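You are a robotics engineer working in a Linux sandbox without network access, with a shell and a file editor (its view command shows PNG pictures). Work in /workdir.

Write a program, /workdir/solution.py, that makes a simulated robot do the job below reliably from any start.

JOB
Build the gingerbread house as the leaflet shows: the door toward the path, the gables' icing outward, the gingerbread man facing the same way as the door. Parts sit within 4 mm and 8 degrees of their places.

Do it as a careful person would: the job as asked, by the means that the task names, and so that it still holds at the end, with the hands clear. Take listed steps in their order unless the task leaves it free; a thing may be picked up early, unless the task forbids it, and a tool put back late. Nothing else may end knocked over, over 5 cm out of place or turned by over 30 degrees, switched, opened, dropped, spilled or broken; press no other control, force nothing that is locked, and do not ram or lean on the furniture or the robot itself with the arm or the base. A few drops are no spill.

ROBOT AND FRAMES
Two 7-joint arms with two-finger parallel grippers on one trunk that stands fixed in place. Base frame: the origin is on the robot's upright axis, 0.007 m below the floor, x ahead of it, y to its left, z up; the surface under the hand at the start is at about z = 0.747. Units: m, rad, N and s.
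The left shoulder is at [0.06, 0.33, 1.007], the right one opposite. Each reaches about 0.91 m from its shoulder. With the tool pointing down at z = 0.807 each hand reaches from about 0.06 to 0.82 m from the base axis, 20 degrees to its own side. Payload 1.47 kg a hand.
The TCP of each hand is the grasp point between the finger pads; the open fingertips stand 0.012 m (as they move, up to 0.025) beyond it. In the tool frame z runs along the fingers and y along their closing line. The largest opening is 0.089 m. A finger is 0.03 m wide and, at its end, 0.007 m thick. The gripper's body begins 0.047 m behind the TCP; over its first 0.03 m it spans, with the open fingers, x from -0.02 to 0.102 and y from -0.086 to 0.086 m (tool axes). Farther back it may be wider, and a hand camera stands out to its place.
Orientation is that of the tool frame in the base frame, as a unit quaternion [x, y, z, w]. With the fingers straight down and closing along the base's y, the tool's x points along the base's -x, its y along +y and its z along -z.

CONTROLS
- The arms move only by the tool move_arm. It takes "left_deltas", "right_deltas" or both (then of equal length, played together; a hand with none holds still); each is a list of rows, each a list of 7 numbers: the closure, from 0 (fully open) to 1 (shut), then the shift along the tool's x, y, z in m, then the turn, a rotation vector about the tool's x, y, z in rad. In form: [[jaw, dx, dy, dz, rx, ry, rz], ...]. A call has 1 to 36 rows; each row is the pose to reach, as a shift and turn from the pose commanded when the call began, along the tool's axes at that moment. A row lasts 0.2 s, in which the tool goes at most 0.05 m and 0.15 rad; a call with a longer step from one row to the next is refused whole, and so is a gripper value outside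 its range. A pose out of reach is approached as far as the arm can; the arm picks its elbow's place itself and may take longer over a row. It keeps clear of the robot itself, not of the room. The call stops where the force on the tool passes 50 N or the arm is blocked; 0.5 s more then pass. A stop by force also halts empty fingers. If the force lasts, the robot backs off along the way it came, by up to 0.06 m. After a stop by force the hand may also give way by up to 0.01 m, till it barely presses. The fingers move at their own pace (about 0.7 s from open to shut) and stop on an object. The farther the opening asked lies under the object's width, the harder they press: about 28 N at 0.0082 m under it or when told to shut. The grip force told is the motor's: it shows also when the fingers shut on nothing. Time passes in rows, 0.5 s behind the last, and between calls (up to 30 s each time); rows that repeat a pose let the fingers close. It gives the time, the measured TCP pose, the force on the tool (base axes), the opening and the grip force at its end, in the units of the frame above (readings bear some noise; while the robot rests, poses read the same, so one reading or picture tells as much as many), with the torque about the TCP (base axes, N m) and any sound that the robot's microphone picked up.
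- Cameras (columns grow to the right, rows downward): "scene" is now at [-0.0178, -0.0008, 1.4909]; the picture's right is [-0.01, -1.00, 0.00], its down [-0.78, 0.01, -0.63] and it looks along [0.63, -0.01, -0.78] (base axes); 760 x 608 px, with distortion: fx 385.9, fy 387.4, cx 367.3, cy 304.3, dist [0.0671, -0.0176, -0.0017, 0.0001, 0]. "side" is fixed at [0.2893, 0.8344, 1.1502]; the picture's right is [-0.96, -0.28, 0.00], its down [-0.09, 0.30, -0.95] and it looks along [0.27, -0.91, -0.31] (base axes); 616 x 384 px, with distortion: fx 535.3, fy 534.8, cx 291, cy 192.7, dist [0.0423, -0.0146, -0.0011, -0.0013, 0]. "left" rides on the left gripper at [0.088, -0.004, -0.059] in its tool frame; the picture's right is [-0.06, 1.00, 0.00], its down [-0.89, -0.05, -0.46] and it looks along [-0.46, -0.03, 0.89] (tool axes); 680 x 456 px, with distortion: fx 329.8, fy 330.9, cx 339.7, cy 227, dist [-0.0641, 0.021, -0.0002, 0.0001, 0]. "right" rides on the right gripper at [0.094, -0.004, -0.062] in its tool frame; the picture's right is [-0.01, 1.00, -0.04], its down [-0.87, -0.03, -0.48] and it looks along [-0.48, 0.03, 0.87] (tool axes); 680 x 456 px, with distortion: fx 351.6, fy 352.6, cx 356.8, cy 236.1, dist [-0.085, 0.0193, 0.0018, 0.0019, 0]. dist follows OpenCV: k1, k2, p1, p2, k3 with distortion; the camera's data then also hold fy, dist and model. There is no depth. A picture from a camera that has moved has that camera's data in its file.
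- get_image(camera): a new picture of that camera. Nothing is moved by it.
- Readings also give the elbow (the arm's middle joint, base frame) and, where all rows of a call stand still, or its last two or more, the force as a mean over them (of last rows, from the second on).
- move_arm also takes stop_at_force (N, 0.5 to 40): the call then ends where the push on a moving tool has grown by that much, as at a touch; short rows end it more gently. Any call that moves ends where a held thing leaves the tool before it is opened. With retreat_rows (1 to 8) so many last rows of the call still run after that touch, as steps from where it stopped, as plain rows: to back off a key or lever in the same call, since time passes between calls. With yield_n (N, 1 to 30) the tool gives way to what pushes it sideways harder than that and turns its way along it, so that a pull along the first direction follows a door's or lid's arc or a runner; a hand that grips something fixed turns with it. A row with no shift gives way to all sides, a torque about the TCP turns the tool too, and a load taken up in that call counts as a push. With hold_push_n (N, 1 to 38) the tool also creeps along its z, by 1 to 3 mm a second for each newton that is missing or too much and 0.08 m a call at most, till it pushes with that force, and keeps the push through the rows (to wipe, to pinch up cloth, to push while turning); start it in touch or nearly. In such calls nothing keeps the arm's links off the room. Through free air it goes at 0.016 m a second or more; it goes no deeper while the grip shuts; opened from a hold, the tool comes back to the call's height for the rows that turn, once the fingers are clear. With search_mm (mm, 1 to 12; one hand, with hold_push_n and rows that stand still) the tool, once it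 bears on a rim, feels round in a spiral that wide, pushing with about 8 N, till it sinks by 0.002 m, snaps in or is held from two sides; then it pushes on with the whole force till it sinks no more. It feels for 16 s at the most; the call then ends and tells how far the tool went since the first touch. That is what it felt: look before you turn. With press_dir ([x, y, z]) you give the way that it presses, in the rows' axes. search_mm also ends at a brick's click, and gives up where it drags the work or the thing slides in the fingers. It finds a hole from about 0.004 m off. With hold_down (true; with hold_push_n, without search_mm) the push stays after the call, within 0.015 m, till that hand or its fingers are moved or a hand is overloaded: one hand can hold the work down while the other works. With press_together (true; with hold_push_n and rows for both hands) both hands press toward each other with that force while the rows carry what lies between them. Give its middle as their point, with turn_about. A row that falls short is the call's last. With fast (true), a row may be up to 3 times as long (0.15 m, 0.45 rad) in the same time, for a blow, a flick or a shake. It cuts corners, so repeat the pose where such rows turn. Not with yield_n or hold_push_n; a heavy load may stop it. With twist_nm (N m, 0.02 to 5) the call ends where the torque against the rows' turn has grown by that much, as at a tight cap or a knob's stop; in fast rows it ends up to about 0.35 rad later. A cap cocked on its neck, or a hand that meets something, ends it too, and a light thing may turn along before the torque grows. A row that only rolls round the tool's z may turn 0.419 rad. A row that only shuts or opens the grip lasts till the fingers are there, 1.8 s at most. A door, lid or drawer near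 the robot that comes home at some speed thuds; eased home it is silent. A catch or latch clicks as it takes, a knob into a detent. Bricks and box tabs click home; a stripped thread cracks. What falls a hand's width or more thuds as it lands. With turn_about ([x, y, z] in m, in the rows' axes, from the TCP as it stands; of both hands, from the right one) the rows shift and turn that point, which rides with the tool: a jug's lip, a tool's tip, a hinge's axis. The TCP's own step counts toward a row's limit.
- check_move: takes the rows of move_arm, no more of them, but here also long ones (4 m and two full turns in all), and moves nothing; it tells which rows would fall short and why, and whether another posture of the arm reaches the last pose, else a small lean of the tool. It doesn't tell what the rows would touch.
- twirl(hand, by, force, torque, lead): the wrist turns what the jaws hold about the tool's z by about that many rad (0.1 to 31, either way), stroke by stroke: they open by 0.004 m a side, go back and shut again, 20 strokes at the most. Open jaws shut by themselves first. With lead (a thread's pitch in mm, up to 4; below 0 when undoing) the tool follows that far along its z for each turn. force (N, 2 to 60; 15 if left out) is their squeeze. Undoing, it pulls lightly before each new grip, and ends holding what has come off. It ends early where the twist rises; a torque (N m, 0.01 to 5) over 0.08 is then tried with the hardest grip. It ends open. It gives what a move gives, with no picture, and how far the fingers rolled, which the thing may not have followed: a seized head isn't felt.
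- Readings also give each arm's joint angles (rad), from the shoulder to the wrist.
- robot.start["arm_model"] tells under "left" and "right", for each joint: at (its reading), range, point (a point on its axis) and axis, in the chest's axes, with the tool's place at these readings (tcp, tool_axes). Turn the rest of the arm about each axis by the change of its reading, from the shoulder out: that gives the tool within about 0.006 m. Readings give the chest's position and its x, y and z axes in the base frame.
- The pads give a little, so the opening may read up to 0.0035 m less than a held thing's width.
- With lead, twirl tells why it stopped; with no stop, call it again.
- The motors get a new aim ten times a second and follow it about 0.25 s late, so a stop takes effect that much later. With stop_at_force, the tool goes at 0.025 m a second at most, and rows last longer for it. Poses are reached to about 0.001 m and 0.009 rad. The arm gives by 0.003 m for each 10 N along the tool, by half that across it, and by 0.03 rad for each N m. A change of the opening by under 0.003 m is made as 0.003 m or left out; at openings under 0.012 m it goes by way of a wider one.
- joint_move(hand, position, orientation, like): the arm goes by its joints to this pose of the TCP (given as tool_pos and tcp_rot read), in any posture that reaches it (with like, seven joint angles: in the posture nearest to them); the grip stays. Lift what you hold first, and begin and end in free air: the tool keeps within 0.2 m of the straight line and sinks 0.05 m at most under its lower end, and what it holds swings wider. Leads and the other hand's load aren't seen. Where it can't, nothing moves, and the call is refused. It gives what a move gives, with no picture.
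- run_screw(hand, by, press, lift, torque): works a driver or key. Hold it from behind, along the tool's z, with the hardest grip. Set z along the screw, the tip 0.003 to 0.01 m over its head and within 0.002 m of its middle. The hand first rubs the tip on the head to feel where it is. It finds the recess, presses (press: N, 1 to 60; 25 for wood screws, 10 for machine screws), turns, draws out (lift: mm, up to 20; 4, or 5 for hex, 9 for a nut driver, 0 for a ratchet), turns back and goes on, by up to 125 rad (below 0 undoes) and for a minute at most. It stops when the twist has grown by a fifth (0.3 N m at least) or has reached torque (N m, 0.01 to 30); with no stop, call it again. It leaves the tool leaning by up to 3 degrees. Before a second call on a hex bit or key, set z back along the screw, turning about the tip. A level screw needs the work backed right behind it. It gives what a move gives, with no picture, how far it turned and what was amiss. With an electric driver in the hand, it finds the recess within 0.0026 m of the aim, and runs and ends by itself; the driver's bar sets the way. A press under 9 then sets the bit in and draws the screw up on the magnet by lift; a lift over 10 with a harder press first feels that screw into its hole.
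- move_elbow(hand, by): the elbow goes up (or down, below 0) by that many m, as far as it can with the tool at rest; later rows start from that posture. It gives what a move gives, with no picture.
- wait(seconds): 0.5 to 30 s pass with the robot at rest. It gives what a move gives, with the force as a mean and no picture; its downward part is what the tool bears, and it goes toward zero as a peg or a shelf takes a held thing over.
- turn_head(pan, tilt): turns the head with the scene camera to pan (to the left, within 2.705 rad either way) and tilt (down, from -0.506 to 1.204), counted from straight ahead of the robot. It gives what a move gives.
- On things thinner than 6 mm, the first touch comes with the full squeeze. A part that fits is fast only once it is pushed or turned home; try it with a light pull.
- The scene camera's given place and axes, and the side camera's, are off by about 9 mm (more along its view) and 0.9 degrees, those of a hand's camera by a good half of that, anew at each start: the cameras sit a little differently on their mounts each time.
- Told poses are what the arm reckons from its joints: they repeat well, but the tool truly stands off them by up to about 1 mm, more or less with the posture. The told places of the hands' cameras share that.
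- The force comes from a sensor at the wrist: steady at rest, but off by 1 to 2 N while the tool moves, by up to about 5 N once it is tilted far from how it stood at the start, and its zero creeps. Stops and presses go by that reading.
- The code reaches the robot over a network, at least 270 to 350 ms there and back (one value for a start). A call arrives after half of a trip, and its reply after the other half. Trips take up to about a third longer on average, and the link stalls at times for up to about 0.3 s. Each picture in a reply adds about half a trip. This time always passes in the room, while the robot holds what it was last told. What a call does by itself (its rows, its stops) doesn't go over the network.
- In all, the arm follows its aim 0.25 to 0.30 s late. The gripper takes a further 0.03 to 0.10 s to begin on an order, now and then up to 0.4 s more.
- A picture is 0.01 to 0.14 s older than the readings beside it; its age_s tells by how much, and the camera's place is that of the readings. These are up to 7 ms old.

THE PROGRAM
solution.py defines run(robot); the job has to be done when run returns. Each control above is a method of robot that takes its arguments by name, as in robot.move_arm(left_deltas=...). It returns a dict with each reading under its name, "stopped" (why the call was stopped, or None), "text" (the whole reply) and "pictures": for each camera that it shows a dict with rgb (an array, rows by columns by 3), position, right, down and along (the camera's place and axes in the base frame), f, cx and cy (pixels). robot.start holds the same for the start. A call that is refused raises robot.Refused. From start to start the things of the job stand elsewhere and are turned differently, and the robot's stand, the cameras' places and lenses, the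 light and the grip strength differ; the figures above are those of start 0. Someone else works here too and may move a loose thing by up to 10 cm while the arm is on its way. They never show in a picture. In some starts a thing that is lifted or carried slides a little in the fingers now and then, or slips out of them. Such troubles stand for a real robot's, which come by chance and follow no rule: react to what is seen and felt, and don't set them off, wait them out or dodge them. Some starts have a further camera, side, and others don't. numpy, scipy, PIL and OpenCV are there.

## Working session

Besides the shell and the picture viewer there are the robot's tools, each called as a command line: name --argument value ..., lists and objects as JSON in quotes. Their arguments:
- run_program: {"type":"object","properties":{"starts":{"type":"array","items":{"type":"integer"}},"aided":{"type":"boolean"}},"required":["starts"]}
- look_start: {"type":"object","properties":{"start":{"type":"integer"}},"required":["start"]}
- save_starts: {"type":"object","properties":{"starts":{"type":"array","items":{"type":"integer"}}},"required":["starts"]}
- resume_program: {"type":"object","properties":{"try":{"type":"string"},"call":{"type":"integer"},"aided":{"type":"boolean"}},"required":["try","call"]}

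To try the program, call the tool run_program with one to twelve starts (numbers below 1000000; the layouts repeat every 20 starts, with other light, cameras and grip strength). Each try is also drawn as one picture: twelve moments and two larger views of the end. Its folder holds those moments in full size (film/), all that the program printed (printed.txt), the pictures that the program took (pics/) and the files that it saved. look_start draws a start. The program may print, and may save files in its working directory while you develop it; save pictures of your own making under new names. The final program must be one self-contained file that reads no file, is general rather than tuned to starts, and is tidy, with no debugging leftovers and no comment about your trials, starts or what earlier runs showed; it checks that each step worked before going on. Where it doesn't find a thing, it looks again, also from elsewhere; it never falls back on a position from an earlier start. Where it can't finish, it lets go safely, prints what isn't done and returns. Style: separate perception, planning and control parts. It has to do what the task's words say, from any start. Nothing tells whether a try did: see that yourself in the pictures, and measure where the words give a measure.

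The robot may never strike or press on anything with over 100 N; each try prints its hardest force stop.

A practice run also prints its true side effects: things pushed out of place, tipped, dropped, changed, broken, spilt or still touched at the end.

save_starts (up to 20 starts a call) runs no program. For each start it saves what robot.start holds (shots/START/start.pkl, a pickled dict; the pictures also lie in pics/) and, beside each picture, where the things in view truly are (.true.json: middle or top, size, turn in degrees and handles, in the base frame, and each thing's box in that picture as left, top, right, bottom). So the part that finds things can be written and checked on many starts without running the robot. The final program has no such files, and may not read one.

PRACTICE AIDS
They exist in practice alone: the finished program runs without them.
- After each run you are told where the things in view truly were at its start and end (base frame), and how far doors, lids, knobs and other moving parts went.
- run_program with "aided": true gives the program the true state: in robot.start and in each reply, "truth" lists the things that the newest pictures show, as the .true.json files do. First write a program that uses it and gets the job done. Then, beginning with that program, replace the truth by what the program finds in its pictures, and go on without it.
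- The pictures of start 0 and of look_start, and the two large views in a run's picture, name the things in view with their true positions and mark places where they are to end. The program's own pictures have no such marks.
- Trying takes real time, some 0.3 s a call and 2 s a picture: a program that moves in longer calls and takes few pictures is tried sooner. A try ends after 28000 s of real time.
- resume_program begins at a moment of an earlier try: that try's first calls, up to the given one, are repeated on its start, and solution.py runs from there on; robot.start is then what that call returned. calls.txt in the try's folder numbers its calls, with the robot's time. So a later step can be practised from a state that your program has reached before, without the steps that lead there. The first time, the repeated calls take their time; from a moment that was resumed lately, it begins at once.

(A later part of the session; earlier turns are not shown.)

```bash
cd /workdir && cat src/20_perception.py
```

```text
# ======================================================================================
# Perception
# ======================================================================================

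FAINT = 0.035  # the relative change of brightness per pixel that counts as half an edge
DOUBTFUL, LIKELY, CLEAR, PLAIN = 0.52, 0.62, 0.78, 0.92  # scores of a fit
HIDDEN, GLIMPSED = 0.1, 0.45  # visible shares of a thing


@dataclass
class Camera:
    """A camera stands at its told place times the correction; white is how it shows white things."""
    correction: np.ndarray = field(default_factory=IDENTITY.copy)
    white: np.ndarray = None


def camera_pose(picture):
    axes = np.array([picture["right"], picture["down"], picture["along"]]).T
    return pose(Rotation.from_matrix(axes).as_matrix(), picture["position"])


class View:
    """A picture without distortion, with its edges; its own hand, and a visitor, may show in it."""

    def __init__(self, picture, camera, hand=None):
        self.told, self.camera, self.hand, self.visitor = camera_pose(picture), camera, hand, None
        self.lens = np.array([[picture["f"], 0, picture["cx"]],
                              [0, picture.get("fy", picture["f"]), picture["cy"]], [0, 0, 1]])
        self.size = picture["rgb"].shape[1::-1]
        distortion = np.array(picture.get("dist", np.zeros(5)), float)
        maps = cv2.initUndistortRectifyMap(self.lens, distortion, None, self.lens, self.size, cv2.CV_32FC1)
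        self.rgb = cv2.remap(picture["rgb"], *maps, cv2.INTER_CUBIC, borderMode=cv2.BORDER_REPLICATE)
        smooth = cv2.GaussianBlur(self.rgb.astype(np.float32), (0, 0), 0.8)
        x, y = cv2.Scharr(smooth, -1, 1, 0, scale=1 / 32), cv2.Scharr(smooth, -1, 0, 1, scale=1 / 32)
        self.slopes = np.dstack([(x * x).mean(2), (x * y).mean(2), (y * y).mean(2), smooth.mean(2) + 20])
        if camera.white is None:
            dimmest = smooth.min(2) * (smooth.max(2) < 250)
            camera.white = np.median(smooth[dimmest >= np.percentile(dimmest, 98)], axis=0)

    @property
    def pose(self):
        return self.told @ self.camera.correction

    def project(self, points):
        local = carried(inverse(self.pose), points) @ self.lens.T
        return local[..., :2] / np.maximum(local[..., 2:], 1e-3)

    def frames(self, points, border=4):
        pixels = self.project(points)
        return ((pixels > border) & (pixels < np.array(self.size) - 1 - border)).all(-1)

    def sees(self, points, things):
        seen = self.frames(points)
        for thing in filter(None, [*things, self.hand, self.visitor]):
            seen[seen] = ~hides(thing, points[seen], self.pose[:3, 3])
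        return seen

    def across(self, points, directions, steps):
        """Pixels at the steps across lines through the points, and the lines' normals in the picture."""
        pixels = self.project(points)
        normals = unit(self.project(points + 1e-4 * directions) - pixels)[:, ::-1] * (-1, 1)
        return pixels[:, None] + np.asarray(steps)[..., None] * normals[:, None], normals


def sample(image, pixels):
    if not pixels.size:
        return np.zeros(pixels.shape[:-1] + image.shape[2:])
    values = cv2.remap(image, pixels.reshape(len(pixels), -1, 2).astype(np.float32), None, cv2.INTER_LINEAR,
                       borderMode=cv2.BORDER_REPLICATE)
    return values.reshape(pixels.shape[:-1] + image.shape[2:])


def hides(thing, points, eye):
    """Which of the points the thing hides from the eye."""
    back = inverse(thing.pose)
    starts = carried(back, points)
    ways = unit(carried(back, eye) - starts)
    offsets = thing.shape.middle - starts
    near = length(offsets - ways * np.maximum(dot(offsets, ways), 0)[:, None]) < thing.shape.radius
    if near.any():
        normals = thing.shape.solids[..., :3].transpose(1, 2, 0)
        rates = ways[near] @ normals + 1e-9
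        crossings = (thing.shape.solids[..., 3].T[:, None] - 1e-4 - starts[near] @ normals) / rates
        enters = np.where(rates < 0, crossings, 0.002).max(0)
        near[near] = (np.maximum(enters, 0.002) < np.where(rates > 0, crossings, 9).min(0)).any(1)
    return near


def edge_weights(shape, rays):
    """How plainly each edge shows along the rays: outlines most, creases and prints less."""
    _, directions, first, second = shape.edges.transpose(1, 0, 2)
    a, b, bend = dot(rays, first) > 0, dot(rays, second) > 0, dot(first, second)
    inner = 0.6 * (bend < 0.5) + 0.8 * (bend > 0.9999)
    return ((a ^ b) + (a & b) * inner) * (1 - dot(rays, directions) ** 2)


def shown_edges(thing, view, others):
    """The thing's edge points that the view should show, and how much each counts."""
    points = thing.shape.edges[:, 0]
    weights = edge_weights(thing.shape, unit(carried(inverse(thing.pose), view.pose[:3, 3]) - points))
    index = np.flatnonzero(weights > 0.1)
    index = index[view.sees(carried(thing.pose, points[index]), [thing, *others])]
    return index, weights[index]


def nearest_edges(view, points, directions, piped, reach):
    """For lines through the points: the way to the best edge or white line within reach (pixels), and its quality."""
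    steps = np.arange(-np.ceil(reach) - 4, np.ceil(reach) + 4.1)
    pixels, normals = view.across(points, directions, steps)
    profile = sample(view.slopes, pixels).transpose(2, 0, 1)
    xx, xy, yy, brightness = profile[..., 3:-3]
    a, b = normals[:, :1], normals[:, 1:]
    energy = np.maximum(a * a * xx + 2 * a * b * xy + b * b * yy, 1e-6)
    strength, quality = np.sqrt(energy), energy / (energy + (FAINT * brightness) ** 2) * (energy / (xx + yy + 1e-6)) ** 4
    sides = np.stack([profile[3, piped, :-6], profile[3, piped, 6:]])
    strength[piped], quality[piped] = brightness[piped] - sides.mean(0), ramp(brightness[piped] / sides.max(0), 1, 1.25)
    before, here, after = strength[:, :-2], strength[:, 1:-1], strength[:, 2:]
    quality = quality[:, 1:-1] * (here > before) * (here >= after)
    offsets = steps[4:-4] + 0.5 * (after - before) / np.maximum(2 * here - before - after, 1e-6)
    best = np.arange(len(points)), (quality / (1 + (offsets / (0.6 * reach)) ** 2)).argmax(1)
    return np.clip(offsets[best], -9 * reach, 9 * reach), quality[best], normals


def edge_terms(thing, view, index, weights, reach):
    """One view's misfits (pixels) and weights, the edge points, and how a shift of each changes its misfit."""
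    edges, piped = thing.shape.edges[index], index >= len(thing.shape.form.edges)
    points = carried(thing.pose, edges[:, 0])
    misfits, quality, normals = nearest_edges(view, points, edges[:, 1] @ thing.pose[:3, :3].T, piped, reach)
    local = carried(inverse(view.pose), points)
    pulls = normals * view.lens.diagonal()[:2]
    pulls = np.c_[pulls, -dot(pulls, local[:, :2]) / local[:, 2]] / local[:, 2:]
    trust = weights * quality / (1 + (misfits / (0.35 * reach)) ** 2) ** 2
    return misfits, trust, points, pulls @ view.pose[:3, :3].T


def difference(a, b, centre):
    """The shift of the centre and the rotation vector that take pose b to pose a."""
    motion = a @ inverse(b)
    return np.r_[carried(motion, centre) - centre, Rotation.from_matrix(motion[:3, :3]).as_rotvec()]


def freedom(shifts, turns, axes=np.eye(3)):
    """The stiffness of a belief in a pose, from its spreads (m, degrees) along the axes."""
    frame = np.kron(np.eye(2), axes)
    return frame @ np.diag(np.r_[np.broadcast_to(shifts, 3), np.radians(np.broadcast_to(turns, 3))] ** -2) @ frame.T


LOOSE = freedom(0.01, 10)
STANDING = freedom((0.002, 0.002, 0.0002), (0.02, 0.02, 1))
LEVEL = freedom((0.02, 0.02, 0.0005), (0.02, 0.02, 10))


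def fitted(thing, views, others=(), belief=LOOSE, reaches=(5, 3, 2)):
    """The thing moved onto the edges in the views."""
    new, centre = Thing(thing.shape, thing.pose), thing.middle
    for reach in reaches:
        shown = [(view, *shown_edges(new, view, others)) for view in views]
        for _ in range(3):
            stiffness, pull = belief.copy(), belief @ difference(thing.pose, new.pose, centre)
            for view, index, weights in shown:
                misfits, trust, points, pulls = edge_terms(new, view, index, weights, reach)
                rows = np.c_[pulls, np.cross(points - centre, pulls)]
                stiffness += (rows.T * trust) @ rows / reach
                pull += (rows.T * trust) @ misfits / reach
            new.pose = about(centre, screw(np.linalg.solve(stiffness, pull))) @ new.pose
    new.score = support(new, views, others)
    return new


def polished(thing, views, others):
    """The best fit near a fitted thing, which may have settled on the wrong one of two neighbouring edges."""
    nudges = [pose(position=0.006 * axis) for axis in np.r_[np.eye(3), -np.eye(3)]]
    nudges += [about(end, turn(axis, angle)) for end, axes in (((0, 0, 0), "xyz"), (2 * thing.shape.middle, "xy"))
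               for axis in axes for angle in (-7, 7)]
    while thing.score < PLAIN:
        best = max((fitted(Thing(thing.shape, thing.pose @ nudge), views, others, freedom(0.004, 5), (8, 5, 2))
                    for nudge in [IDENTITY, *nudges]), key=score_of)
        if best.score < thing.score + 0.1:
            break
        thing = best
    return thing


def score_of(thing):
    return thing.score


def edge_support(thing, views, others=()):
    """The share of the thing's edges that the views bear out; low, too, if they show little of it."""
    found, expected = 0.0, 3.0
    for view in views:
        index, weights = shown_edges(thing, view, others)
        found += edge_terms(thing, view, index, weights, 4.0)[1].sum()
        expected += weights.sum()
    return found / expected


def calibrate(base, views):
    """Moves the base and corrects the cameras until all views agree on its edges and on the open fingers."""
    cameras = list({id(view.camera): view.camera for view in views}.values())
    slots = {id(camera): slice(6 + 6 * k, 12 + 6 * k) for k, camera in enumerate(cameras)}
    mounting = freedom(0.003, 0.3)
    for reach in (40, 30, 22, 16, 11, 7, 5, 3, 2):
        shown = [(base, view, *shown_edges(base, view, ())) for view in views]
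        shown += [(Thing(FINGERS, view.hand.pose), view, np.arange(len(FINGERS.edges)), 10.0)
                  for view in views if reach < 20]
        for _ in range(3):
            stiffness, pull = np.zeros((6 + 6 * len(cameras),) * 2), np.zeros(6 + 6 * len(cameras))
            stiffness[:6, :6] = freedom(0.05, (0.001, 0.001, 20))
            for camera in cameras:
                slot = slots[id(camera)]
                stiffness[slot, slot] = mounting
                pull[slot] = mounting @ difference(IDENTITY, camera.correction, camera.correction[:3, 3])
            for thing, view, index, weights in shown:
                misfits, trust, points, pulls = edge_terms(thing, view, index, weights, reach)
                rows = np.zeros((len(points), len(pull)))
                rows[:, :6] = (thing is base) * np.c_[pulls, np.cross(points - base.middle, pulls)]
                local = pulls @ view.pose[:3, :3]
                rows[:, slots[id(view.camera)]] = -np.c_[local, np.cross(carried(inverse(view.pose), points), local)]
                stiffness += (rows.T * trust) @ rows / reach
                pull += (rows.T * trust) @ misfits / reach
            step = np.linalg.solve(stiffness, pull)
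            base.pose = about(base.middle, screw(step[:6])) @ base.pose
            for camera in cameras:
                camera.correction = camera.correction @ screw(step[slots[id(camera)]])
    base.score = support(base, views)


COLOURS = ("baked", "white", "grey", "red", "green")


def ramp(values, low, high):
    return np.clip((values - low) / (high - low), 0, 1)


def colour_shares(rgb, white):
    """How well colours match each of COLOURS, from 0 to 1."""
    red, green, blue = np.moveaxis(np.log(rgb / white + 0.03), -1, 0)
    warmth, yellowness = red - green, green - blue
    neutral = ramp(np.hypot(warmth + 0.01, 0.7 * yellowness), 0.2, 0.08)
    return np.stack([ramp(warmth, 0.15, 0.32) * ramp(warmth, 1.0, 0.75), neutral * ramp(green, -1.0, -0.6),
                     neutral * ramp(green, -0.35, -0.6) * ramp(green, -2.2, -1.7), ramp(warmth, 0.45, 0.75),
                     ramp(warmth, -0.06, -0.2)], -1)


def facing_points(thing, view, others, points, normals, least):
    """Which points of the thing's faces the view shows at least so squarely."""
    points = carried(thing.pose, points)
    shown = dot(normals @ thing.pose[:3, :3].T, unit(view.pose[:3, 3] - points)) > least
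    shown[shown] = view.sees(points[shown], [thing, *others])
    return shown


def paint_support(thing, views, others=()):
    """How well the thing's colours are borne out, from 0 to 1."""
    shares = []
    for colour, patch in thing.shape.paint.items():
        patch = patch[::1 + len(patch) // 150]
        found = [[0.5]]
        for view in views:
            points = carried(thing.pose, patch[facing_points(thing, view, others, patch[:, 0], patch[:, 1], 0.25), 0])
            rgb = sample(view.rgb, view.project(points))
            found.append(colour_shares(rgb, view.camera.white)[:, COLOURS.index(colour)])
        shares.append(np.concatenate(found).mean())
    return np.mean(shares)


def support(thing, views, others=()):
    """About 1 where the views show the thing just so, and under LIKELY where they do not."""
    painted = ramp(paint_support(thing, views, others), 0.1, 0.6)
    return edge_support(thing, views, others) / thing.shape.clarity * (0.4 + 0.6 * painted)


def icing_evidence(thing, views, others=()):
    """Above 0 for each bit of the thing's icing that shows as a pale line, below 0 where none shows."""
    evidence = 0.0
    for view in views:
        icing = thing.shape.icing
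        icing = icing[facing_points(thing, view, others, icing[:, 0], icing[:, 2], 0.22)]
        points = carried(thing.pose, icing[:, 0])
        steps = np.arange(-5, 6) * 0.0007 * view.lens[0, 0] / length(points - view.pose[:3, 3])[:, None]
        pixels, _ = view.across(points, icing[:, 1] @ thing.pose[:3, :3].T, steps)
        pale = np.log(sample(view.rgb, pixels)[..., 1:].mean(-1) + 8)
        ridge = (pale[:, 3:-3] - np.maximum(pale[:, :-6], pale[:, 6:])).max(1)
        squareness = dot(icing[:, 2] @ thing.pose[:3, :3].T, unit(view.pose[:3, 3] - points))
        evidence += ((2 * ramp(ridge, 0.05, 0.25) - 0.8) * squareness).sum()
    return evidence


class Volume:
    """What the views say of each cell in a box: edges, by their direction, and colours."""
    PAIRS = np.triu_indices(3)

    def __init__(self, views, low, high, cell, known=()):
        self.views, self.low, self.cell = views, np.asarray(low), cell
        self.size = np.ceil((high - self.low) / cell).astype(int) + 1
        x, y = np.indices(self.size[:2]) * cell + self.low[:2, None, None]
        self.places = np.c_[x.ravel(), y.ravel()]
        totals = np.zeros((self.size[2], *self.size[:2], 12), np.float32)
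< truncated lines 302-335 >
...form = [(cosine * (u[..., i] * u[..., j] - v[..., i] * v[..., j])
                 + sine * (u[..., i] * v[..., j] + v[..., i] * u[..., j])) * (1 + (i != j)) / excess
                / (dot(u, u) + dot(v, v)) * 2 for i, j in zip(*self.PAIRS)]
        shares = colour_shares(cv2.blur(view.rgb, (3, 3)).astype(np.float32), view.camera.white)
        layers = np.dstack([*form, shares, np.ones_like(energy)]).astype(np.float32)
        if view.hand:
            for side in (-1, 1):
                finger = view.hand.points[side * view.hand.shape.skin[:, 1] > 0]
                outline = cv2.convexHull(np.clip(view.project(finger), -5000, 5000).astype(np.int32))
                layers[cv2.fillConvexPoly(np.zeros(energy.shape, np.uint8), outline, 1) > 0] = 0
        return layers

    def scores(self, shape, attitude):
        """How well the shape fits at each place, when turned and raised by the attitude."""
        centre = self.low + self.cell * self.size * (0.5, 0.5, 0)
        rays = unit(np.array([view.pose[:3, 3] for view in self.views]) - centre) @ attitude[:3, :3]
        weights = edge_weights(shape, rays[:, None]).sum(0)
        edges = shape.edges[drawn(weights, 90)]
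        directions = edges[:, 1] @ attitude[:3, :3].T
        terms = [(edges[:, 0], slice(0, 6), directions[:, self.PAIRS[0]] * directions[:, self.PAIRS[1]] / len(edges))]
        for colour, patch in shape.paint.items():
            points = patch[drawn(np.maximum(patch[:, 1] @ rays.T, 0).sum(1) + 1e-6, 16), 0]
            layer = 6 + COLOURS.index(colour)
            terms.append((points, slice(layer, layer + 1), np.full((16, 1), 0.25 / 16 / len(shape.paint))))
        count = len(self.places)
        total = np.zeros(count, np.float32)
        for points, layers, factors in terms:
            cells = np.rint((carried(attitude, points) - self.low * UP) / self.cell).astype(int)
            for (i, j, k), factor in zip(cells.tolist(), factors.astype(np.float32)):
                offset = i * self.size[1] + j
                first, last = max(0, -offset), min(count, count - offset)
                if 0 <= k < self.size[2] and first < last:
                    total[first:last] += factor.dot(self.values[k, layers, first + offset:last + offset])
        return total

    def candidates(self, shape, attitudes, count):
        """The best distinct poses of the shape among the attitudes."""
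        peaks = []
        for attitude in attitudes:
            scores = self.scores(shape, attitude)
            grid = scores.reshape(self.size[:2])
            index = np.flatnonzero(grid == cv2.dilate(grid, np.ones((5, 5), np.uint8)))
            peaks += [Thing(shape, shift(*self.places[k]) @ attitude, scores[k])
                      for k in index[np.argsort(-scores[index])[:6]]]
        kept = []
        for peak in sorted(peaks, key=lambda thing: -thing.score)[:40 * count]:
            if len(kept) < count and all(apart(peak, other) > 2.8 * self.cell for other in kept):
                kept.append(peak)
        return kept


def drawn(weights, count):
    """Indices spread evenly over the weights."""
    return np.searchsorted(np.cumsum(weights), (np.arange(count) + 0.5) / count * weights.sum())


def apart(a, b):
    """About how far two placings of a shape are apart, not counting turns that keep its form."""
    changes = inverse(a.pose) @ b.pose @ np.array(a.shape.twins) - IDENTITY
    return length(a.shape.corners @ changes[:, :3, :3].transpose(0, 2, 1) + changes[:, None, :3, 3]).max(1).min()


def resting(shape, down):
    """The shape's pose when it rests with that side down and its middle over the origin."""
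    tipped = pose(Rotation.align_vectors([-UP], [down])[0].as_matrix())
    middle = carried(tipped, shape.middle)
    return shift(-middle[0], -middle[1], -carried(tipped, shape.skin)[:, 2].min()) @ tipped


def attitudes(shape, downs, levels, cell):
    """The shape with those sides down on those levels, at all headings that look different."""
    for down in downs:
        rest = resting(shape, down)
        step = np.degrees(1.8 * cell / length(carried(rest, shape.skin)[:, :2]).max())
        span = 360 / sum(length(change[:3, :3] @ down - down) < 1e-3 for change in shape.twins)
        for yaw, level in itertools.product(np.linspace(0, span, int(span / step) + 2)[:-1], levels):
            yield shift(z=level) @ turn("z", yaw) @ rest


def undersides(shape, least, most, spacing):
    """Sides that may point down: those it rests on, or those tipped by least to most degrees from these."""
    rests = unit(np.array(shape.stands + shape.lies, float))
    count = int(4 * np.pi / np.radians(spacing) ** 2)
    heights, angles = 1 - (2 * np.arange(count) + 1) / count, np.arange(count) * np.pi * (3 - np.sqrt(5))
    sphere = np.c_[np.sqrt(1 - heights ** 2)[:, None] * np.c_[np.cos(angles), np.sin(angles)], heights]
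    changes = np.array(shape.twins)[:, :3, :3]
    kept = []
    for down in np.concatenate([rests, sphere]):
        twins = changes @ down
        tipped = np.degrees(np.arccos(np.clip((twins @ rests.T).max(), -1, 1)))
        if least <= tipped <= most and all((twins @ other).max() < np.cos(np.radians(0.7 * spacing)) for other in kept):
            kept.append(down)
    return kept


def clash(a, b):
    """Whether two things would have to share their room."""
    return max(a.holds(b.points, -0.001).mean(), b.holds(a.points, -0.001).mean()) > 0.12


def possible(thing, scene):
    """Whether the thing could rest so: on something, not in it, and not a mere picture on the leaflet."""
    points, leaflet = thing.points, scene.fixture(LEAFLET)
    height = (points[:, 2] - scene.ground(points)).min()
    borne = height < 0.004 or any(other.holds(points, -0.004).any() for other in scene.things())
    printed = leaflet is not None and leaflet.holds(points, -0.03).mean() > 0.6
    return height > -0.005 and borne and not printed and not any(clash(thing, other) for other in scene.parts)


# The stages of a search: the cell's size, and how far a part is tipped from a side it rests on (None: upright).
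STAGES = ((0.0025, None), (0.0025, (0, 1)), (0.0035, (5, 22)), (0.004, (22, 90)))


def guessed_parts(scene, views, corners, cell, tipped):
    """Where the views suggest missing parts between the corners (x, y)."""
    volume = Volume(views, np.r_[corners.min(0), scene.table], np.r_[corners.max(0), scene.table + 0.135], cell,
                    scene.things())
    guesses = []
    for shape in dict.fromkeys(shape.form for shape in scene.missing()):
        downs = undersides(shape, *tipped, np.clip(np.degrees(2.5 * cell / shape.radius), 8, 14)) if tipped else [-UP]
        guesses += volume.candidates(shape, attitudes(shape, downs, (scene.table, scene.table + BOARD), cell), 16)
    guesses = [fitted(guess, views, scene.things(), reaches=(8, 5, 3)) for guess in guesses]
    guesses = sorted((guess for guess in guesses if guess.score > 0.6 * LIKELY and possible(guess, scene)),
                     key=score_of, reverse=True)
    return guesses + [polished(guess, views, scene.things()) for guess in guesses[:3]]


def credibility(thing, views, others):
    """The support for a thing, marked down if few of the views could have told against it."""
    witnesses = sum(view.sees(thing.points[::12], others).mean() for view in views)
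    return support(thing, views, others) * ramp(witnesses, -4, 4.5)


def adopt(scene, guesses, views, least):
    """Adds the most credible guesses to the scene, as far as such parts are missing."""
    missing, found = scene.missing(), []
    wanted = [shape.form for shape in missing]
    while True:
        fuller = replace(scene, parts=scene.parts + found)
        guesses = [Thing(guess.shape, guess.pose, credibility(guess, views, fuller.things())) for guess in guesses
                   if guess.shape in wanted and guess.score > 0.5 * LIKELY and possible(guess, fuller)]
        best = max(guesses, key=score_of, default=None)
        if best is None or best.score < least:
            break
        found.append(best)
        wanted.remove(best.shape)
    found = [fitted(thing, views, fuller.things(without=[thing]), reaches=(3, 2)) for thing in found]
    scene.parts += decorated(found, missing, views, scene.things())


def find_parts(scene, scans):
    """Adds the missing parts that the scans show to the scene. Weak guesses wait until no better ones can come."""
    pools = [[] for _ in scans]
    for stage, (pool, (views, corners)) in itertools.product(STAGES, zip(pools, scans)):
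        if scene.missing() and len(views) > 1:
            pool += guessed_parts(scene, views, corners, *stage)
            adopt(scene, pool, views, CLEAR)
    for pool, (views, _) in zip(pools, scans):
        adopt(scene, pool, views, LIKELY)


def find_fixture(shape, views, corners, table, known):
    """The base, a board or the leaflet, if the views show it between the corners (x, y)."""
    cell = 0.008 if shape is LEAFLET else 0.005
    top = table + shape.skin[:, 2].max() + 0.015
    volume = Volume(views, np.r_[corners.min(0), table - 0.005], np.r_[corners.max(0), top], cell, known)
    guesses = volume.candidates(shape, attitudes(shape, [-UP], [table], cell), 16)
    guesses += [Thing(shape, guess.pose @ turn("z", 180)) for guess in guesses]
    if shape is LEAFLET:  # it faces the robot, and its print has frames that look like its edges
        guesses = [Thing(shape, guess.pose @ shift(y=y)) for guess in guesses for y in (0, -0.025)
                   if dot(guess.pose[:3, 1], guess.middle) > 0]
    belief = freedom((0.02, 0.02, 0.003), (0.1, 0.1, 10))
    best = max((fitted(guess, views, known, belief) for guess in guesses), key=score_of)
    return best if best.score > 0.7 * LIKELY else None


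def decorations(thing, shape, views, others):
    """The ways in which a thing may be that shape, the likeliest first, with the evidence as their scores."""
    ways = [Thing(shape, thing.pose @ change) for change in shape.alike]
    for way in ways:
        way.score = icing_evidence(way, views, others)
    return sorted(ways, key=lambda way: -way.score)


def decorated(things, wanted, views, known):
    """The things as the wanted parts that their icing shows them to be."""
    def likeliest(thing, shape):
        return decorations(thing, shape, views, [other for other in known + things if other is not thing])[0]

    parts = []
    for form in dict.fromkeys(thing.shape for thing in things):
        alike = [thing for thing in things if thing.shape is form]
        namings = set(itertools.permutations([shape for shape in wanted if shape.form is form], len(alike)))
        parts += max((list(map(likeliest, alike, names)) for names in namings),
                     key=lambda named: sum(map(score_of, named)))
    return parts


def mistaken(thing, views, others):
    """Whether the icing in the views speaks plainly for another gable, or for the part being the other way round."""
    shapes = {shape for shape, _ in STEPS if shape.form is thing.shape.form}
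    best = max(decorations(thing, shape, views, others)[0].score for shape in shapes)
    return best > icing_evidence(thing, views, others) + 0.1 * len(thing.shape.icing)


def calibrated(rough, views):
    """The base, found from a rough pose while the cameras are corrected, or None."""
    for yaw, x, y in [(0, 0, 0), (180, 0, 0), *((0, *0.02 * heading(side)[:2]) for side in range(0, 360, 60))]:
        for view in views:
            view.camera.correction = IDENTITY
        base = Thing(BASE, shift(x, y) @ rough.pose @ turn("z", yaw))
        calibrate(base, views)
        if edge_support(base, views) > 0.45:
            return base
    return None


def refitted_fixture(fixture, views, others, table):
    """The base or a board, which should be within 2 cm of where it was, but may have been moved by 10 cm."""
    def levelled(rough):
        start = shift(z=table - rough.points[:, 2].min()) @ rough.pose
        guesses = [Thing(rough.shape, start @ turn("z", yaw) @ shift(y=y)) for yaw in (0, 180) for y in (0, -0.02, 0.02)]
        return max((fitted(guess, views, others, LEVEL, (24, 16, 10, 6, 3)) for guess in guesses), key=score_of)

    found = [fitted(fixture, views, others, STANDING, (8, 5, 3, 2))]
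    if found[-1].score < PLAIN:
        found.append(levelled(fixture))
    if found[-1].score < 1.2 * LIKELY:
        moved = find_fixture(fixture.shape, views, rectangle(0.3, 0.3, *fixture.middle[:2]), table, ())
        found += [levelled(moved)] if moved else []
    best = max(found, key=score_of)
    return best if best.score > found[0].score + 0.03 else found[0]


def visible_share(thing, views, others):
    """How much of the thing's edges the views should show; about 0.4 for each free view."""
    return sum(shown_edges(thing, view, others)[1].sum() for view in views) / len(thing.shape.form.edges)


def refitted(thing, views, others):
    """A part that should be about where it was. One view, or a glimpse, tells too little to look farther off."""
    if len(views) == 1:
        return fitted(thing, views, others, freedom((0.001, 0.001, 0.0002), (0.7, 0.7, 1.5)), (7, 4, 2))
    found = fitted(thing, views, others, freedom(0.001, (0.7, 0.7, 1.5)), (4, 3, 2))
    return polished(found, views, others) if visible_share(thing, views, others) > GLIMPSED else found


def anchor(view, base, others):
    """Shifts a view's camera so that it agrees on the base."""
    found = fitted(base, [view], others, freedom(0.001, (0.02, 0.02, 0.3)), (4, 3, 2))
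    view.told = base.pose @ inverse(found.pose) @ view.told


def fitted_in_hand(thing, tool, views, others):
    """The held part, which may have slid or turned between the pads."""
    def merit(other):
        """A farther slide has to fit all the better."""
        return other.score / (1.04 + min(0.33, 70 * apart(other, best)))

    def slid(drops, asides, angles, reaches):
        down = -tool[2, :3] * (1, 0, 1)
        slides = (pose(position=drop * down + aside * np.cross(down, (0, 1, 0))) @ turn("y", angle)
                  for drop, aside, angle in itertools.product(drops, asides, angles))
        belief = freedom((0.003, 0.0005, 0.003), (0.5, 4, 2), tool[:3, :3])
        return max((fitted(Thing(best.shape, tool @ slide @ inverse(tool) @ best.pose), views, others, belief, reaches)
                    for slide in slides), key=merit)

    best = fitted(thing, views, others, freedom(0.0005, (0.5, 0.5, 1), tool[:3, :3]), (4, 3, 2))
    while len(views) > 1:  # the hand that holds a part cannot tell how far it has slid
        other = slid(np.arange(-1, 5) * 0.004, (-0.004, 0, 0.004), (-5, 0, 5), (7, 4, 2))
        if other.score < LIKELY:
            farther = slid(np.arange(4) * 0.008, (-0.008, 0, 0.008), range(-48, 49, 8), (12, 7, 4, 2))
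            other = farther if farther.score > other.score + 0.2 else other
        if merit(other) <= best.score:
            break
        best = other
    return best
```

```bash
cd /workdir && sed -n 295,340p src/20_perception.py; cat src/30_paths.py
```

```text
    def __init__(self, views, low, high, cell, known=()):
        self.views, self.low, self.cell = views, np.asarray(low), cell
        self.size = np.ceil((high - self.low) / cell).astype(int) + 1
        x, y = np.indices(self.size[:2]) * cell + self.low[:2, None, None]
        self.places = np.c_[x.ravel(), y.ravel()]
        totals = np.zeros((self.size[2], *self.size[:2], 12), np.float32)
        for view in views:
            spread = cell * view.lens[0, 0] / length(view.pose[:3, 3] - (high + self.low) / 2)
            layers = self.layers(view, spread, known)
            for k, total in enumerate(totals):
                plane = np.array([[0, cell, low[0]], [cell, 0, low[1]], [0, 0, low[2] + k * cell], [0, 0, 1]])
                mapping = view.lens @ inverse(view.pose)[:3] @ plane
                ahead = mapping[2, 0] * np.arange(self.size[1]) + mapping[2, 1] * np.arange(self.size[0])[:, None]
                total += cv2.warpPerspective(layers, mapping, total.shape[1::-1], flags=cv2.WARP_INVERSE_MAP) \
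                    * (ahead + mapping[2, 2] > 0.03)[..., None]
        means = totals[..., :-1] / (totals[..., -1:] + 0.5)
        self.values = np.ascontiguousarray(means.reshape(len(totals), -1, 11).transpose(0, 2, 1))

    def layers(self, view, spread, known):
        """For each pixel: a quadratic form that is large for directions along its edge, the colours, and 1."""
        xx, xy, yy, brightness = np.moveaxis(view.slopes, -1, 0)
        energy = np.hypot(xx - yy, 2 * xy) + 1e-6
        cosine, sine = (yy - xx) / energy, -2 * xy / energy
        rows, columns = np.indices(energy.shape, np.float32)
        angle = np.arctan2(-sine, -cosine) / 2
        crest = np.all([energy >= cv2.remap(energy, columns + s * np.cos(angle), rows + s * np.sin(angle),
                                            cv2.INTER_LINEAR) for s in (-1, 1)], 0)
        explained = np.zeros(energy.shape, np.uint8)
        for thing in known:
            edges = thing.shape.edges[shown_edges(thing, view, [other for other in known if other is not thing])[0]]
            ends = carried(thing.pose, edges[:, :1] + edges[:, 1:2] * np.array([[-0.5], [0.5]]) * SPACING)
            cv2.polylines(explained, np.rint(view.project(ends)).astype(np.int32), False, 1, 2)
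        strength = crest * np.float32((1, 0.2))[explained] * energy / (energy + (1.5 * FAINT * brightness) ** 2)
        spread = max(0.75 * spread, 1.2)
        cosine, sine = (cv2.GaussianBlur(strength * part, (0, 0), spread) * 2.5 * spread for part in (cosine, sine))
        excess = np.maximum(np.hypot(cosine, sine), 1)
        right, down, along = view.pose[:3, :3].T.astype(np.float32)
        u = right - along * ((columns - view.lens[0, 2]) / view.lens[0, 0]).astype(np.float32)[..., None]
        v = down - along * ((rows - view.lens[1, 2]) / view.lens[1, 1]).astype(np.float32)[..., None]
        form = [(cosine * (u[..., i] * u[..., j] - v[..., i] * v[..., j])
                 + sine * (u[..., i] * v[..., j] + v[..., i] * u[..., j])) * (1 + (i != j)) / excess
                / (dot(u, u) + dot(v, v)) * 2 for i, j in zip(*self.PAIRS)]
        shares = colour_shares(cv2.blur(view.rgb, (3, 3)).astype(np.float32), view.camera.white)
        layers = np.dstack([*form, shares, np.ones_like(energy)]).astype(np.float32)
        if view.hand:

# ======================================================================================
# Planning
# ======================================================================================

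SHOULDERS = {"left": np.array([0.06, 0.33, 1.007]), "right": np.array([0.06, -0.33, 1.007])}
UPPER_ARM, FOREARM, WRIST_OFFSET, TOOL_LENGTH = 0.2977, 0.3512, 0.076, 0.2468
HAND_DOWN = turn("y", 180)
HOVER = 0.055  # how far the tool stands back from a grip, before and after it
LIFT = 0.017  # enough to leave a rack, groove or cup
REGRIP, IMPOSSIBLE = 5.0, 1e3  # costs


def wrist_frame(side, positions, axes):
    """The two directions that the tool's roll is counted from, and the wrist as seen from the shoulder."""
    flange = positions - TOOL_LENGTH * axes - SHOULDERS[side]
    out = unit(flange - dot(flange, axes)[..., None] * axes)
    return out, np.cross(axes, out), flange - WRIST_OFFSET * out


def roll_of(side, poses):
    out, across, _ = wrist_frame(side, poses[..., :3, 3], poses[..., :3, 2])
    return np.arctan2(dot(poses[..., :3, 0], across), dot(poses[..., :3, 0], out))


def strain(side, poses):
    """How awkward tool poses are for an arm; IMPOSSIBLE or more where it cannot take them."""
    axes = poses[..., :3, 2]
    wrist = wrist_frame(side, poses[..., :3, 3], axes)[2]
    reach, roll = length(wrist), np.abs(roll_of(side, poses))
    corner = np.arccos(np.clip((FOREARM ** 2 + reach ** 2 - UPPER_ARM ** 2) / (2 * FOREARM * reach), -1, 1))
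    pitch = corner + 0.22 - np.arcsin(wrist[..., 2] / reach)
    forearm = unit(wrist * (1, 1, 0)) * np.cos(pitch)[..., None] - UP * np.sin(pitch)[..., None]
    bend = np.arccos(np.clip(dot(forearm, axes), -1, 1))
    raised = dot(axes, unit(wrist * (1, 1, 0))) * np.sin(pitch) + axes[..., 2] * np.cos(pitch)
    across = -np.sign(SHOULDERS[side][1]) * (poses[..., 1, 3] - 0.15 * axes[..., 1])
    cost = (40 * np.maximum(0, reach - 0.59) + 30 * np.maximum(0, 0.25 - reach) + 3 * np.maximum(0, roll - 2.3)
            + 6 * np.maximum(0, 0.45 - bend) + 3 * np.maximum(0, bend - 1.9) + 2 * (1 + axes[..., 2])
            + 4 * np.maximum(0, across - 0.05) + 6 * np.maximum(0, raised + 0.1))
    return cost + IMPOSSIBLE * ((reach > 0.638) | (reach < 0.17) | (roll > 2.85) | (axes[..., 2] > 0.15))


@cache
def gripper_points(opening, spacing=0.02):
    points = []
    for low, high in gripper_boxes(opening):
        counts = np.ceil((high - low) / spacing).astype(int) + 1
        cells = np.array(list(itertools.product(*map(range, counts))))
        outer = ((cells == 0) | (cells == counts - 1)).any(1)
        points.append(low + cells[outer] / (counts - 1) * (high - low))
    return np.concatenate(points)


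def thinned(points, spacing):
    """About one of the points for each cell, the outermost where there is a choice."""
    points = points[np.argsort(-length(points - points.mean(0)))]
    return points[np.unique(np.floor(points / spacing), axis=0, return_index=True)[1]]


class Relief:
    """The heights of all that stands on the table, widened by a margin."""
    CELL, CORNER, SIZE = 0.004, np.array([-0.1, -1.0]), (330, 500)

    def __init__(self, scene, margin):
        heights = np.full(self.SIZE, scene.table + scene.unseen, np.float32)
        points = scene.points()
        np.maximum.at(heights, self.cells(points), points[:, 2])
        size = 2 * int(round(margin / self.CELL)) + 1
        self.heights = cv2.dilate(heights, cv2.getStructuringElement(cv2.MORPH_ELLIPSE, (size, size)))

    def cells(self, points):
        index = np.clip(((points[..., :2] - self.CORNER) / self.CELL).astype(int), 0, np.array(self.SIZE) - 1)
        return index[..., 0], index[..., 1]

    def clearance(self, poses, points):
        """How far the points, carried by each of the poses, stay above it."""
        placed = points @ np.swapaxes(poses[..., :3, :3], -1, -2) + poses[..., None, :3, 3]
        return (placed[..., 2] - self.heights[self.cells(placed)]).min(-1)


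class Headroom(Relief):
    """The relief, widened enough to keep the wrist and the forearm off it."""

    def __init__(self, scene):
        super().__init__(scene, 0.09)

    def under(self, side, poses):
        wrist = wrist_frame(side, poses[..., :3, 3], poses[..., :3, 2])[2]
        points = SHOULDERS[side] + np.array([wrist - 0.045 * UP, wrist - 0.12 * unit(wrist * (1, 1, 0)) + 0.02 * UP])
        return (points[..., 2] - self.heights[self.cells(points)]).min(0)

    def strain(self, side, tools):
        """The arm's strain at grips and where the tool stands back from them."""
        poses = np.array([tools, tools @ shift(z=-HOVER)])
        return (strain(side, poses) + IMPOSSIBLE * (self.under(side, poses) < 0)).max(0)


def blended(side, start, end, positions, progress):
    """Tool poses at the positions, turning from start to end in a way that the wrist can follow."""
    axes = unit(start[:3, 2] + progress[:, None] * (end[:3, 2] - start[:3, 2]))
    rolls = roll_of(side, start) + progress * (roll_of(side, end) - roll_of(side, start))
    out, across, _ = wrist_frame(side, positions, axes)
    sideways = out * np.cos(rolls)[:, None] + across * np.sin(rolls)[:, None]
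    poses = np.tile(IDENTITY, (len(positions), 1, 1))
    poses[:, :3] = np.stack([sideways, np.cross(axes, sideways), axes, positions], -1)
    return poses


def in_steps(poses, step, turning=7.0):
    """The path through the poses, cut into rows of at most that length and turn."""
    poses = np.array(poses)
    sizes = [max(length(b[:3, 3] - a[:3, 3]) / step, angle_between(a, b) / turning) + 1e-6
             for a, b in zip(poses, poses[1:])]
    along = np.r_[0, np.cumsum(sizes)]
    bends = dot(*(unit(np.diff(poses[:, :3, 3], axis=0))[part] for part in (slice(1, None), slice(-1))))
    corners = [0, *along[1:-1][(bends < 0.85) & (np.minimum(sizes[1:], sizes[:-1]) > 0.01)], along[-1]]
    rows = []
    for first, last in zip(corners, corners[1:]):
        for mark in np.linspace(first, last, int(np.ceil(last - first)) + 1)[1:]:
            k = min(np.searchsorted(along, mark), len(sizes))
            a, b, share = poses[k - 1], poses[k], (mark - along[k - 1]) / sizes[k - 1]
            swing = Rotation.from_matrix(a[:3, :3].T @ b[:3, :3]).as_rotvec()
            rows.append(pose(a[:3, :3] @ Rotation.from_rotvec(share * swing).as_matrix(),
                             a[:3, 3] + share * (b[:3, 3] - a[:3, 3])))
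    return rows


def routes(side, scene, start, end, opening, load=None):
    """Paths between two tool poses, the best first; load is the held part's points in the tool frame.

    The hand follows the relief. A part is brittle, so it goes round things rather than over them,
    with room under it in case it slides down in the fingers.
    """
    bodies = [(gripper_points(opening), Relief(scene, 0.012), 0.02 if load is None else 0.012)]
    if load is not None:
        bodies.append((thinned(load, 0.008), Relief(scene, 0.009), 0.026))
    a, b, headroom = start[:3, 3], end[:3, 3], Headroom(scene)
    share = np.linspace(0, 1, 61)
    ways = [((a + b) / 2, (0, 1))]
    if length(a - b) > 0.05:
        spread = np.arange(-0.2, 0.21, 0.05) if load is not None else (-0.2, -0.1, 0, 0.1)
        turns = ((0, 1), (0.45, 1), (0, 0.55), (0.35, 0.65)) if angle_between(start, end) > 25 else ((0, 1),)
        ways += [((a + b) / 2 + (x, y, 0), span) for x in spread for y in spread for span in turns]
    found = []
    for via, (first, last) in ways:
        positions = np.stack([np.interp(share, (0, 0.5, 1), column) for column in zip(a, via, b)], 1)
        poses = blended(side, start, end, positions, np.clip((share - first) / (last - first), 0, 1))
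        lack = np.max([margin - relief.clearance(poses, points) for points, relief, margin in bodies]
                      + [-headroom.under(side, poses)], 0)
        heights = positions[:, 2] + (np.maximum(lack, 0) if load is None else lack)
        heights[[0, -1]] = np.maximum(heights[[0, -1]], (a[2], b[2]))
        swing = length(np.diff(poses[:, :3, 0], axis=0))
        steps = length(np.diff(positions[:, :2], axis=0)) + 0.07 * swing
        along = np.r_[0, np.cumsum(steps)]
        poses[:, 2, 3] = (heights[None] - 1.2 * np.abs(along[:, None] - along[None])).max(1)
        poses = np.concatenate([start[None], poses, end[None]])
        steps = length(np.diff(poses[:, :3, 3], axis=0)) + np.r_[0, 0.07 * swing, 0]
        fall = 0.0
        if load is not None:
            fall = (poses[1:, 2, :3] @ bodies[1][0].T).min(1) + poses[1:, 2, 3] - scene.table
        awkward = strain(side, poses[1:-1])
        cost = (steps * (1 + fall / 0.02)).sum() + 0.2 * awkward.max() + (awkward >= IMPOSSIBLE).sum()
        found.append((cost, poses))
        if load is None and len(found) == 1 and awkward.max() < 2.5 and lack.max() < 0.06:
            yield found.pop()[1]
    yield from (poses for _, poses in sorted(found, key=lambda route: route[0]))


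def viewpoints(side, scene, now, mount, opening, target, slant, azimuth, distance, roll=None):
    """Tool poses, the best first, that show the target from about that side, clear of the fingers."""
    def direction(tilt, around):
        return heading(around) * np.sin(np.radians(tilt)) + UP * np.cos(np.radians(tilt))

    wanted = direction(slant, azimuth)
    sides = [wanted] + [direction(tilt, around) for tilt in (8, 20, 32, 44) for around in range(0, 360, 20)]
    cameras = []
    for away in sides:
        right = unit(np.cross((1, 0, 0), away))
        camera = pose(np.array([right, np.cross(-away, right), -away]).T, target + distance * away)
        cameras += [camera @ turn("z", spin) @ turn("x", -6) for spin in range(0, 360, 20)]
    cameras = np.array(cameras)
    poses = cameras @ inverse(mount)
    astray = np.arccos(np.clip(unit(cameras[:, :3, 3] - target) @ wanted, -1, 1))
    twist = np.abs(roll_of(side, poses) - (roll_of(side, now) if roll is None else roll))
    costs = 6 * astray + (0.25 if roll is None else 2) * twist + strain(side, poses)
    relief, points = Relief(scene, 0.02), gripper_points(opening)
    for k in np.argsort(costs):
        if costs[k] < IMPOSSIBLE and relief.clearance(poses[k], points) > 0.025:
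            yield poses[k]


def parking(side):
    outward = np.sign(SHOULDERS[side][1])
    return shift(0.30, 0.50 * outward, 1.07) @ turn("z", 110 * outward) @ HAND_DOWN
```

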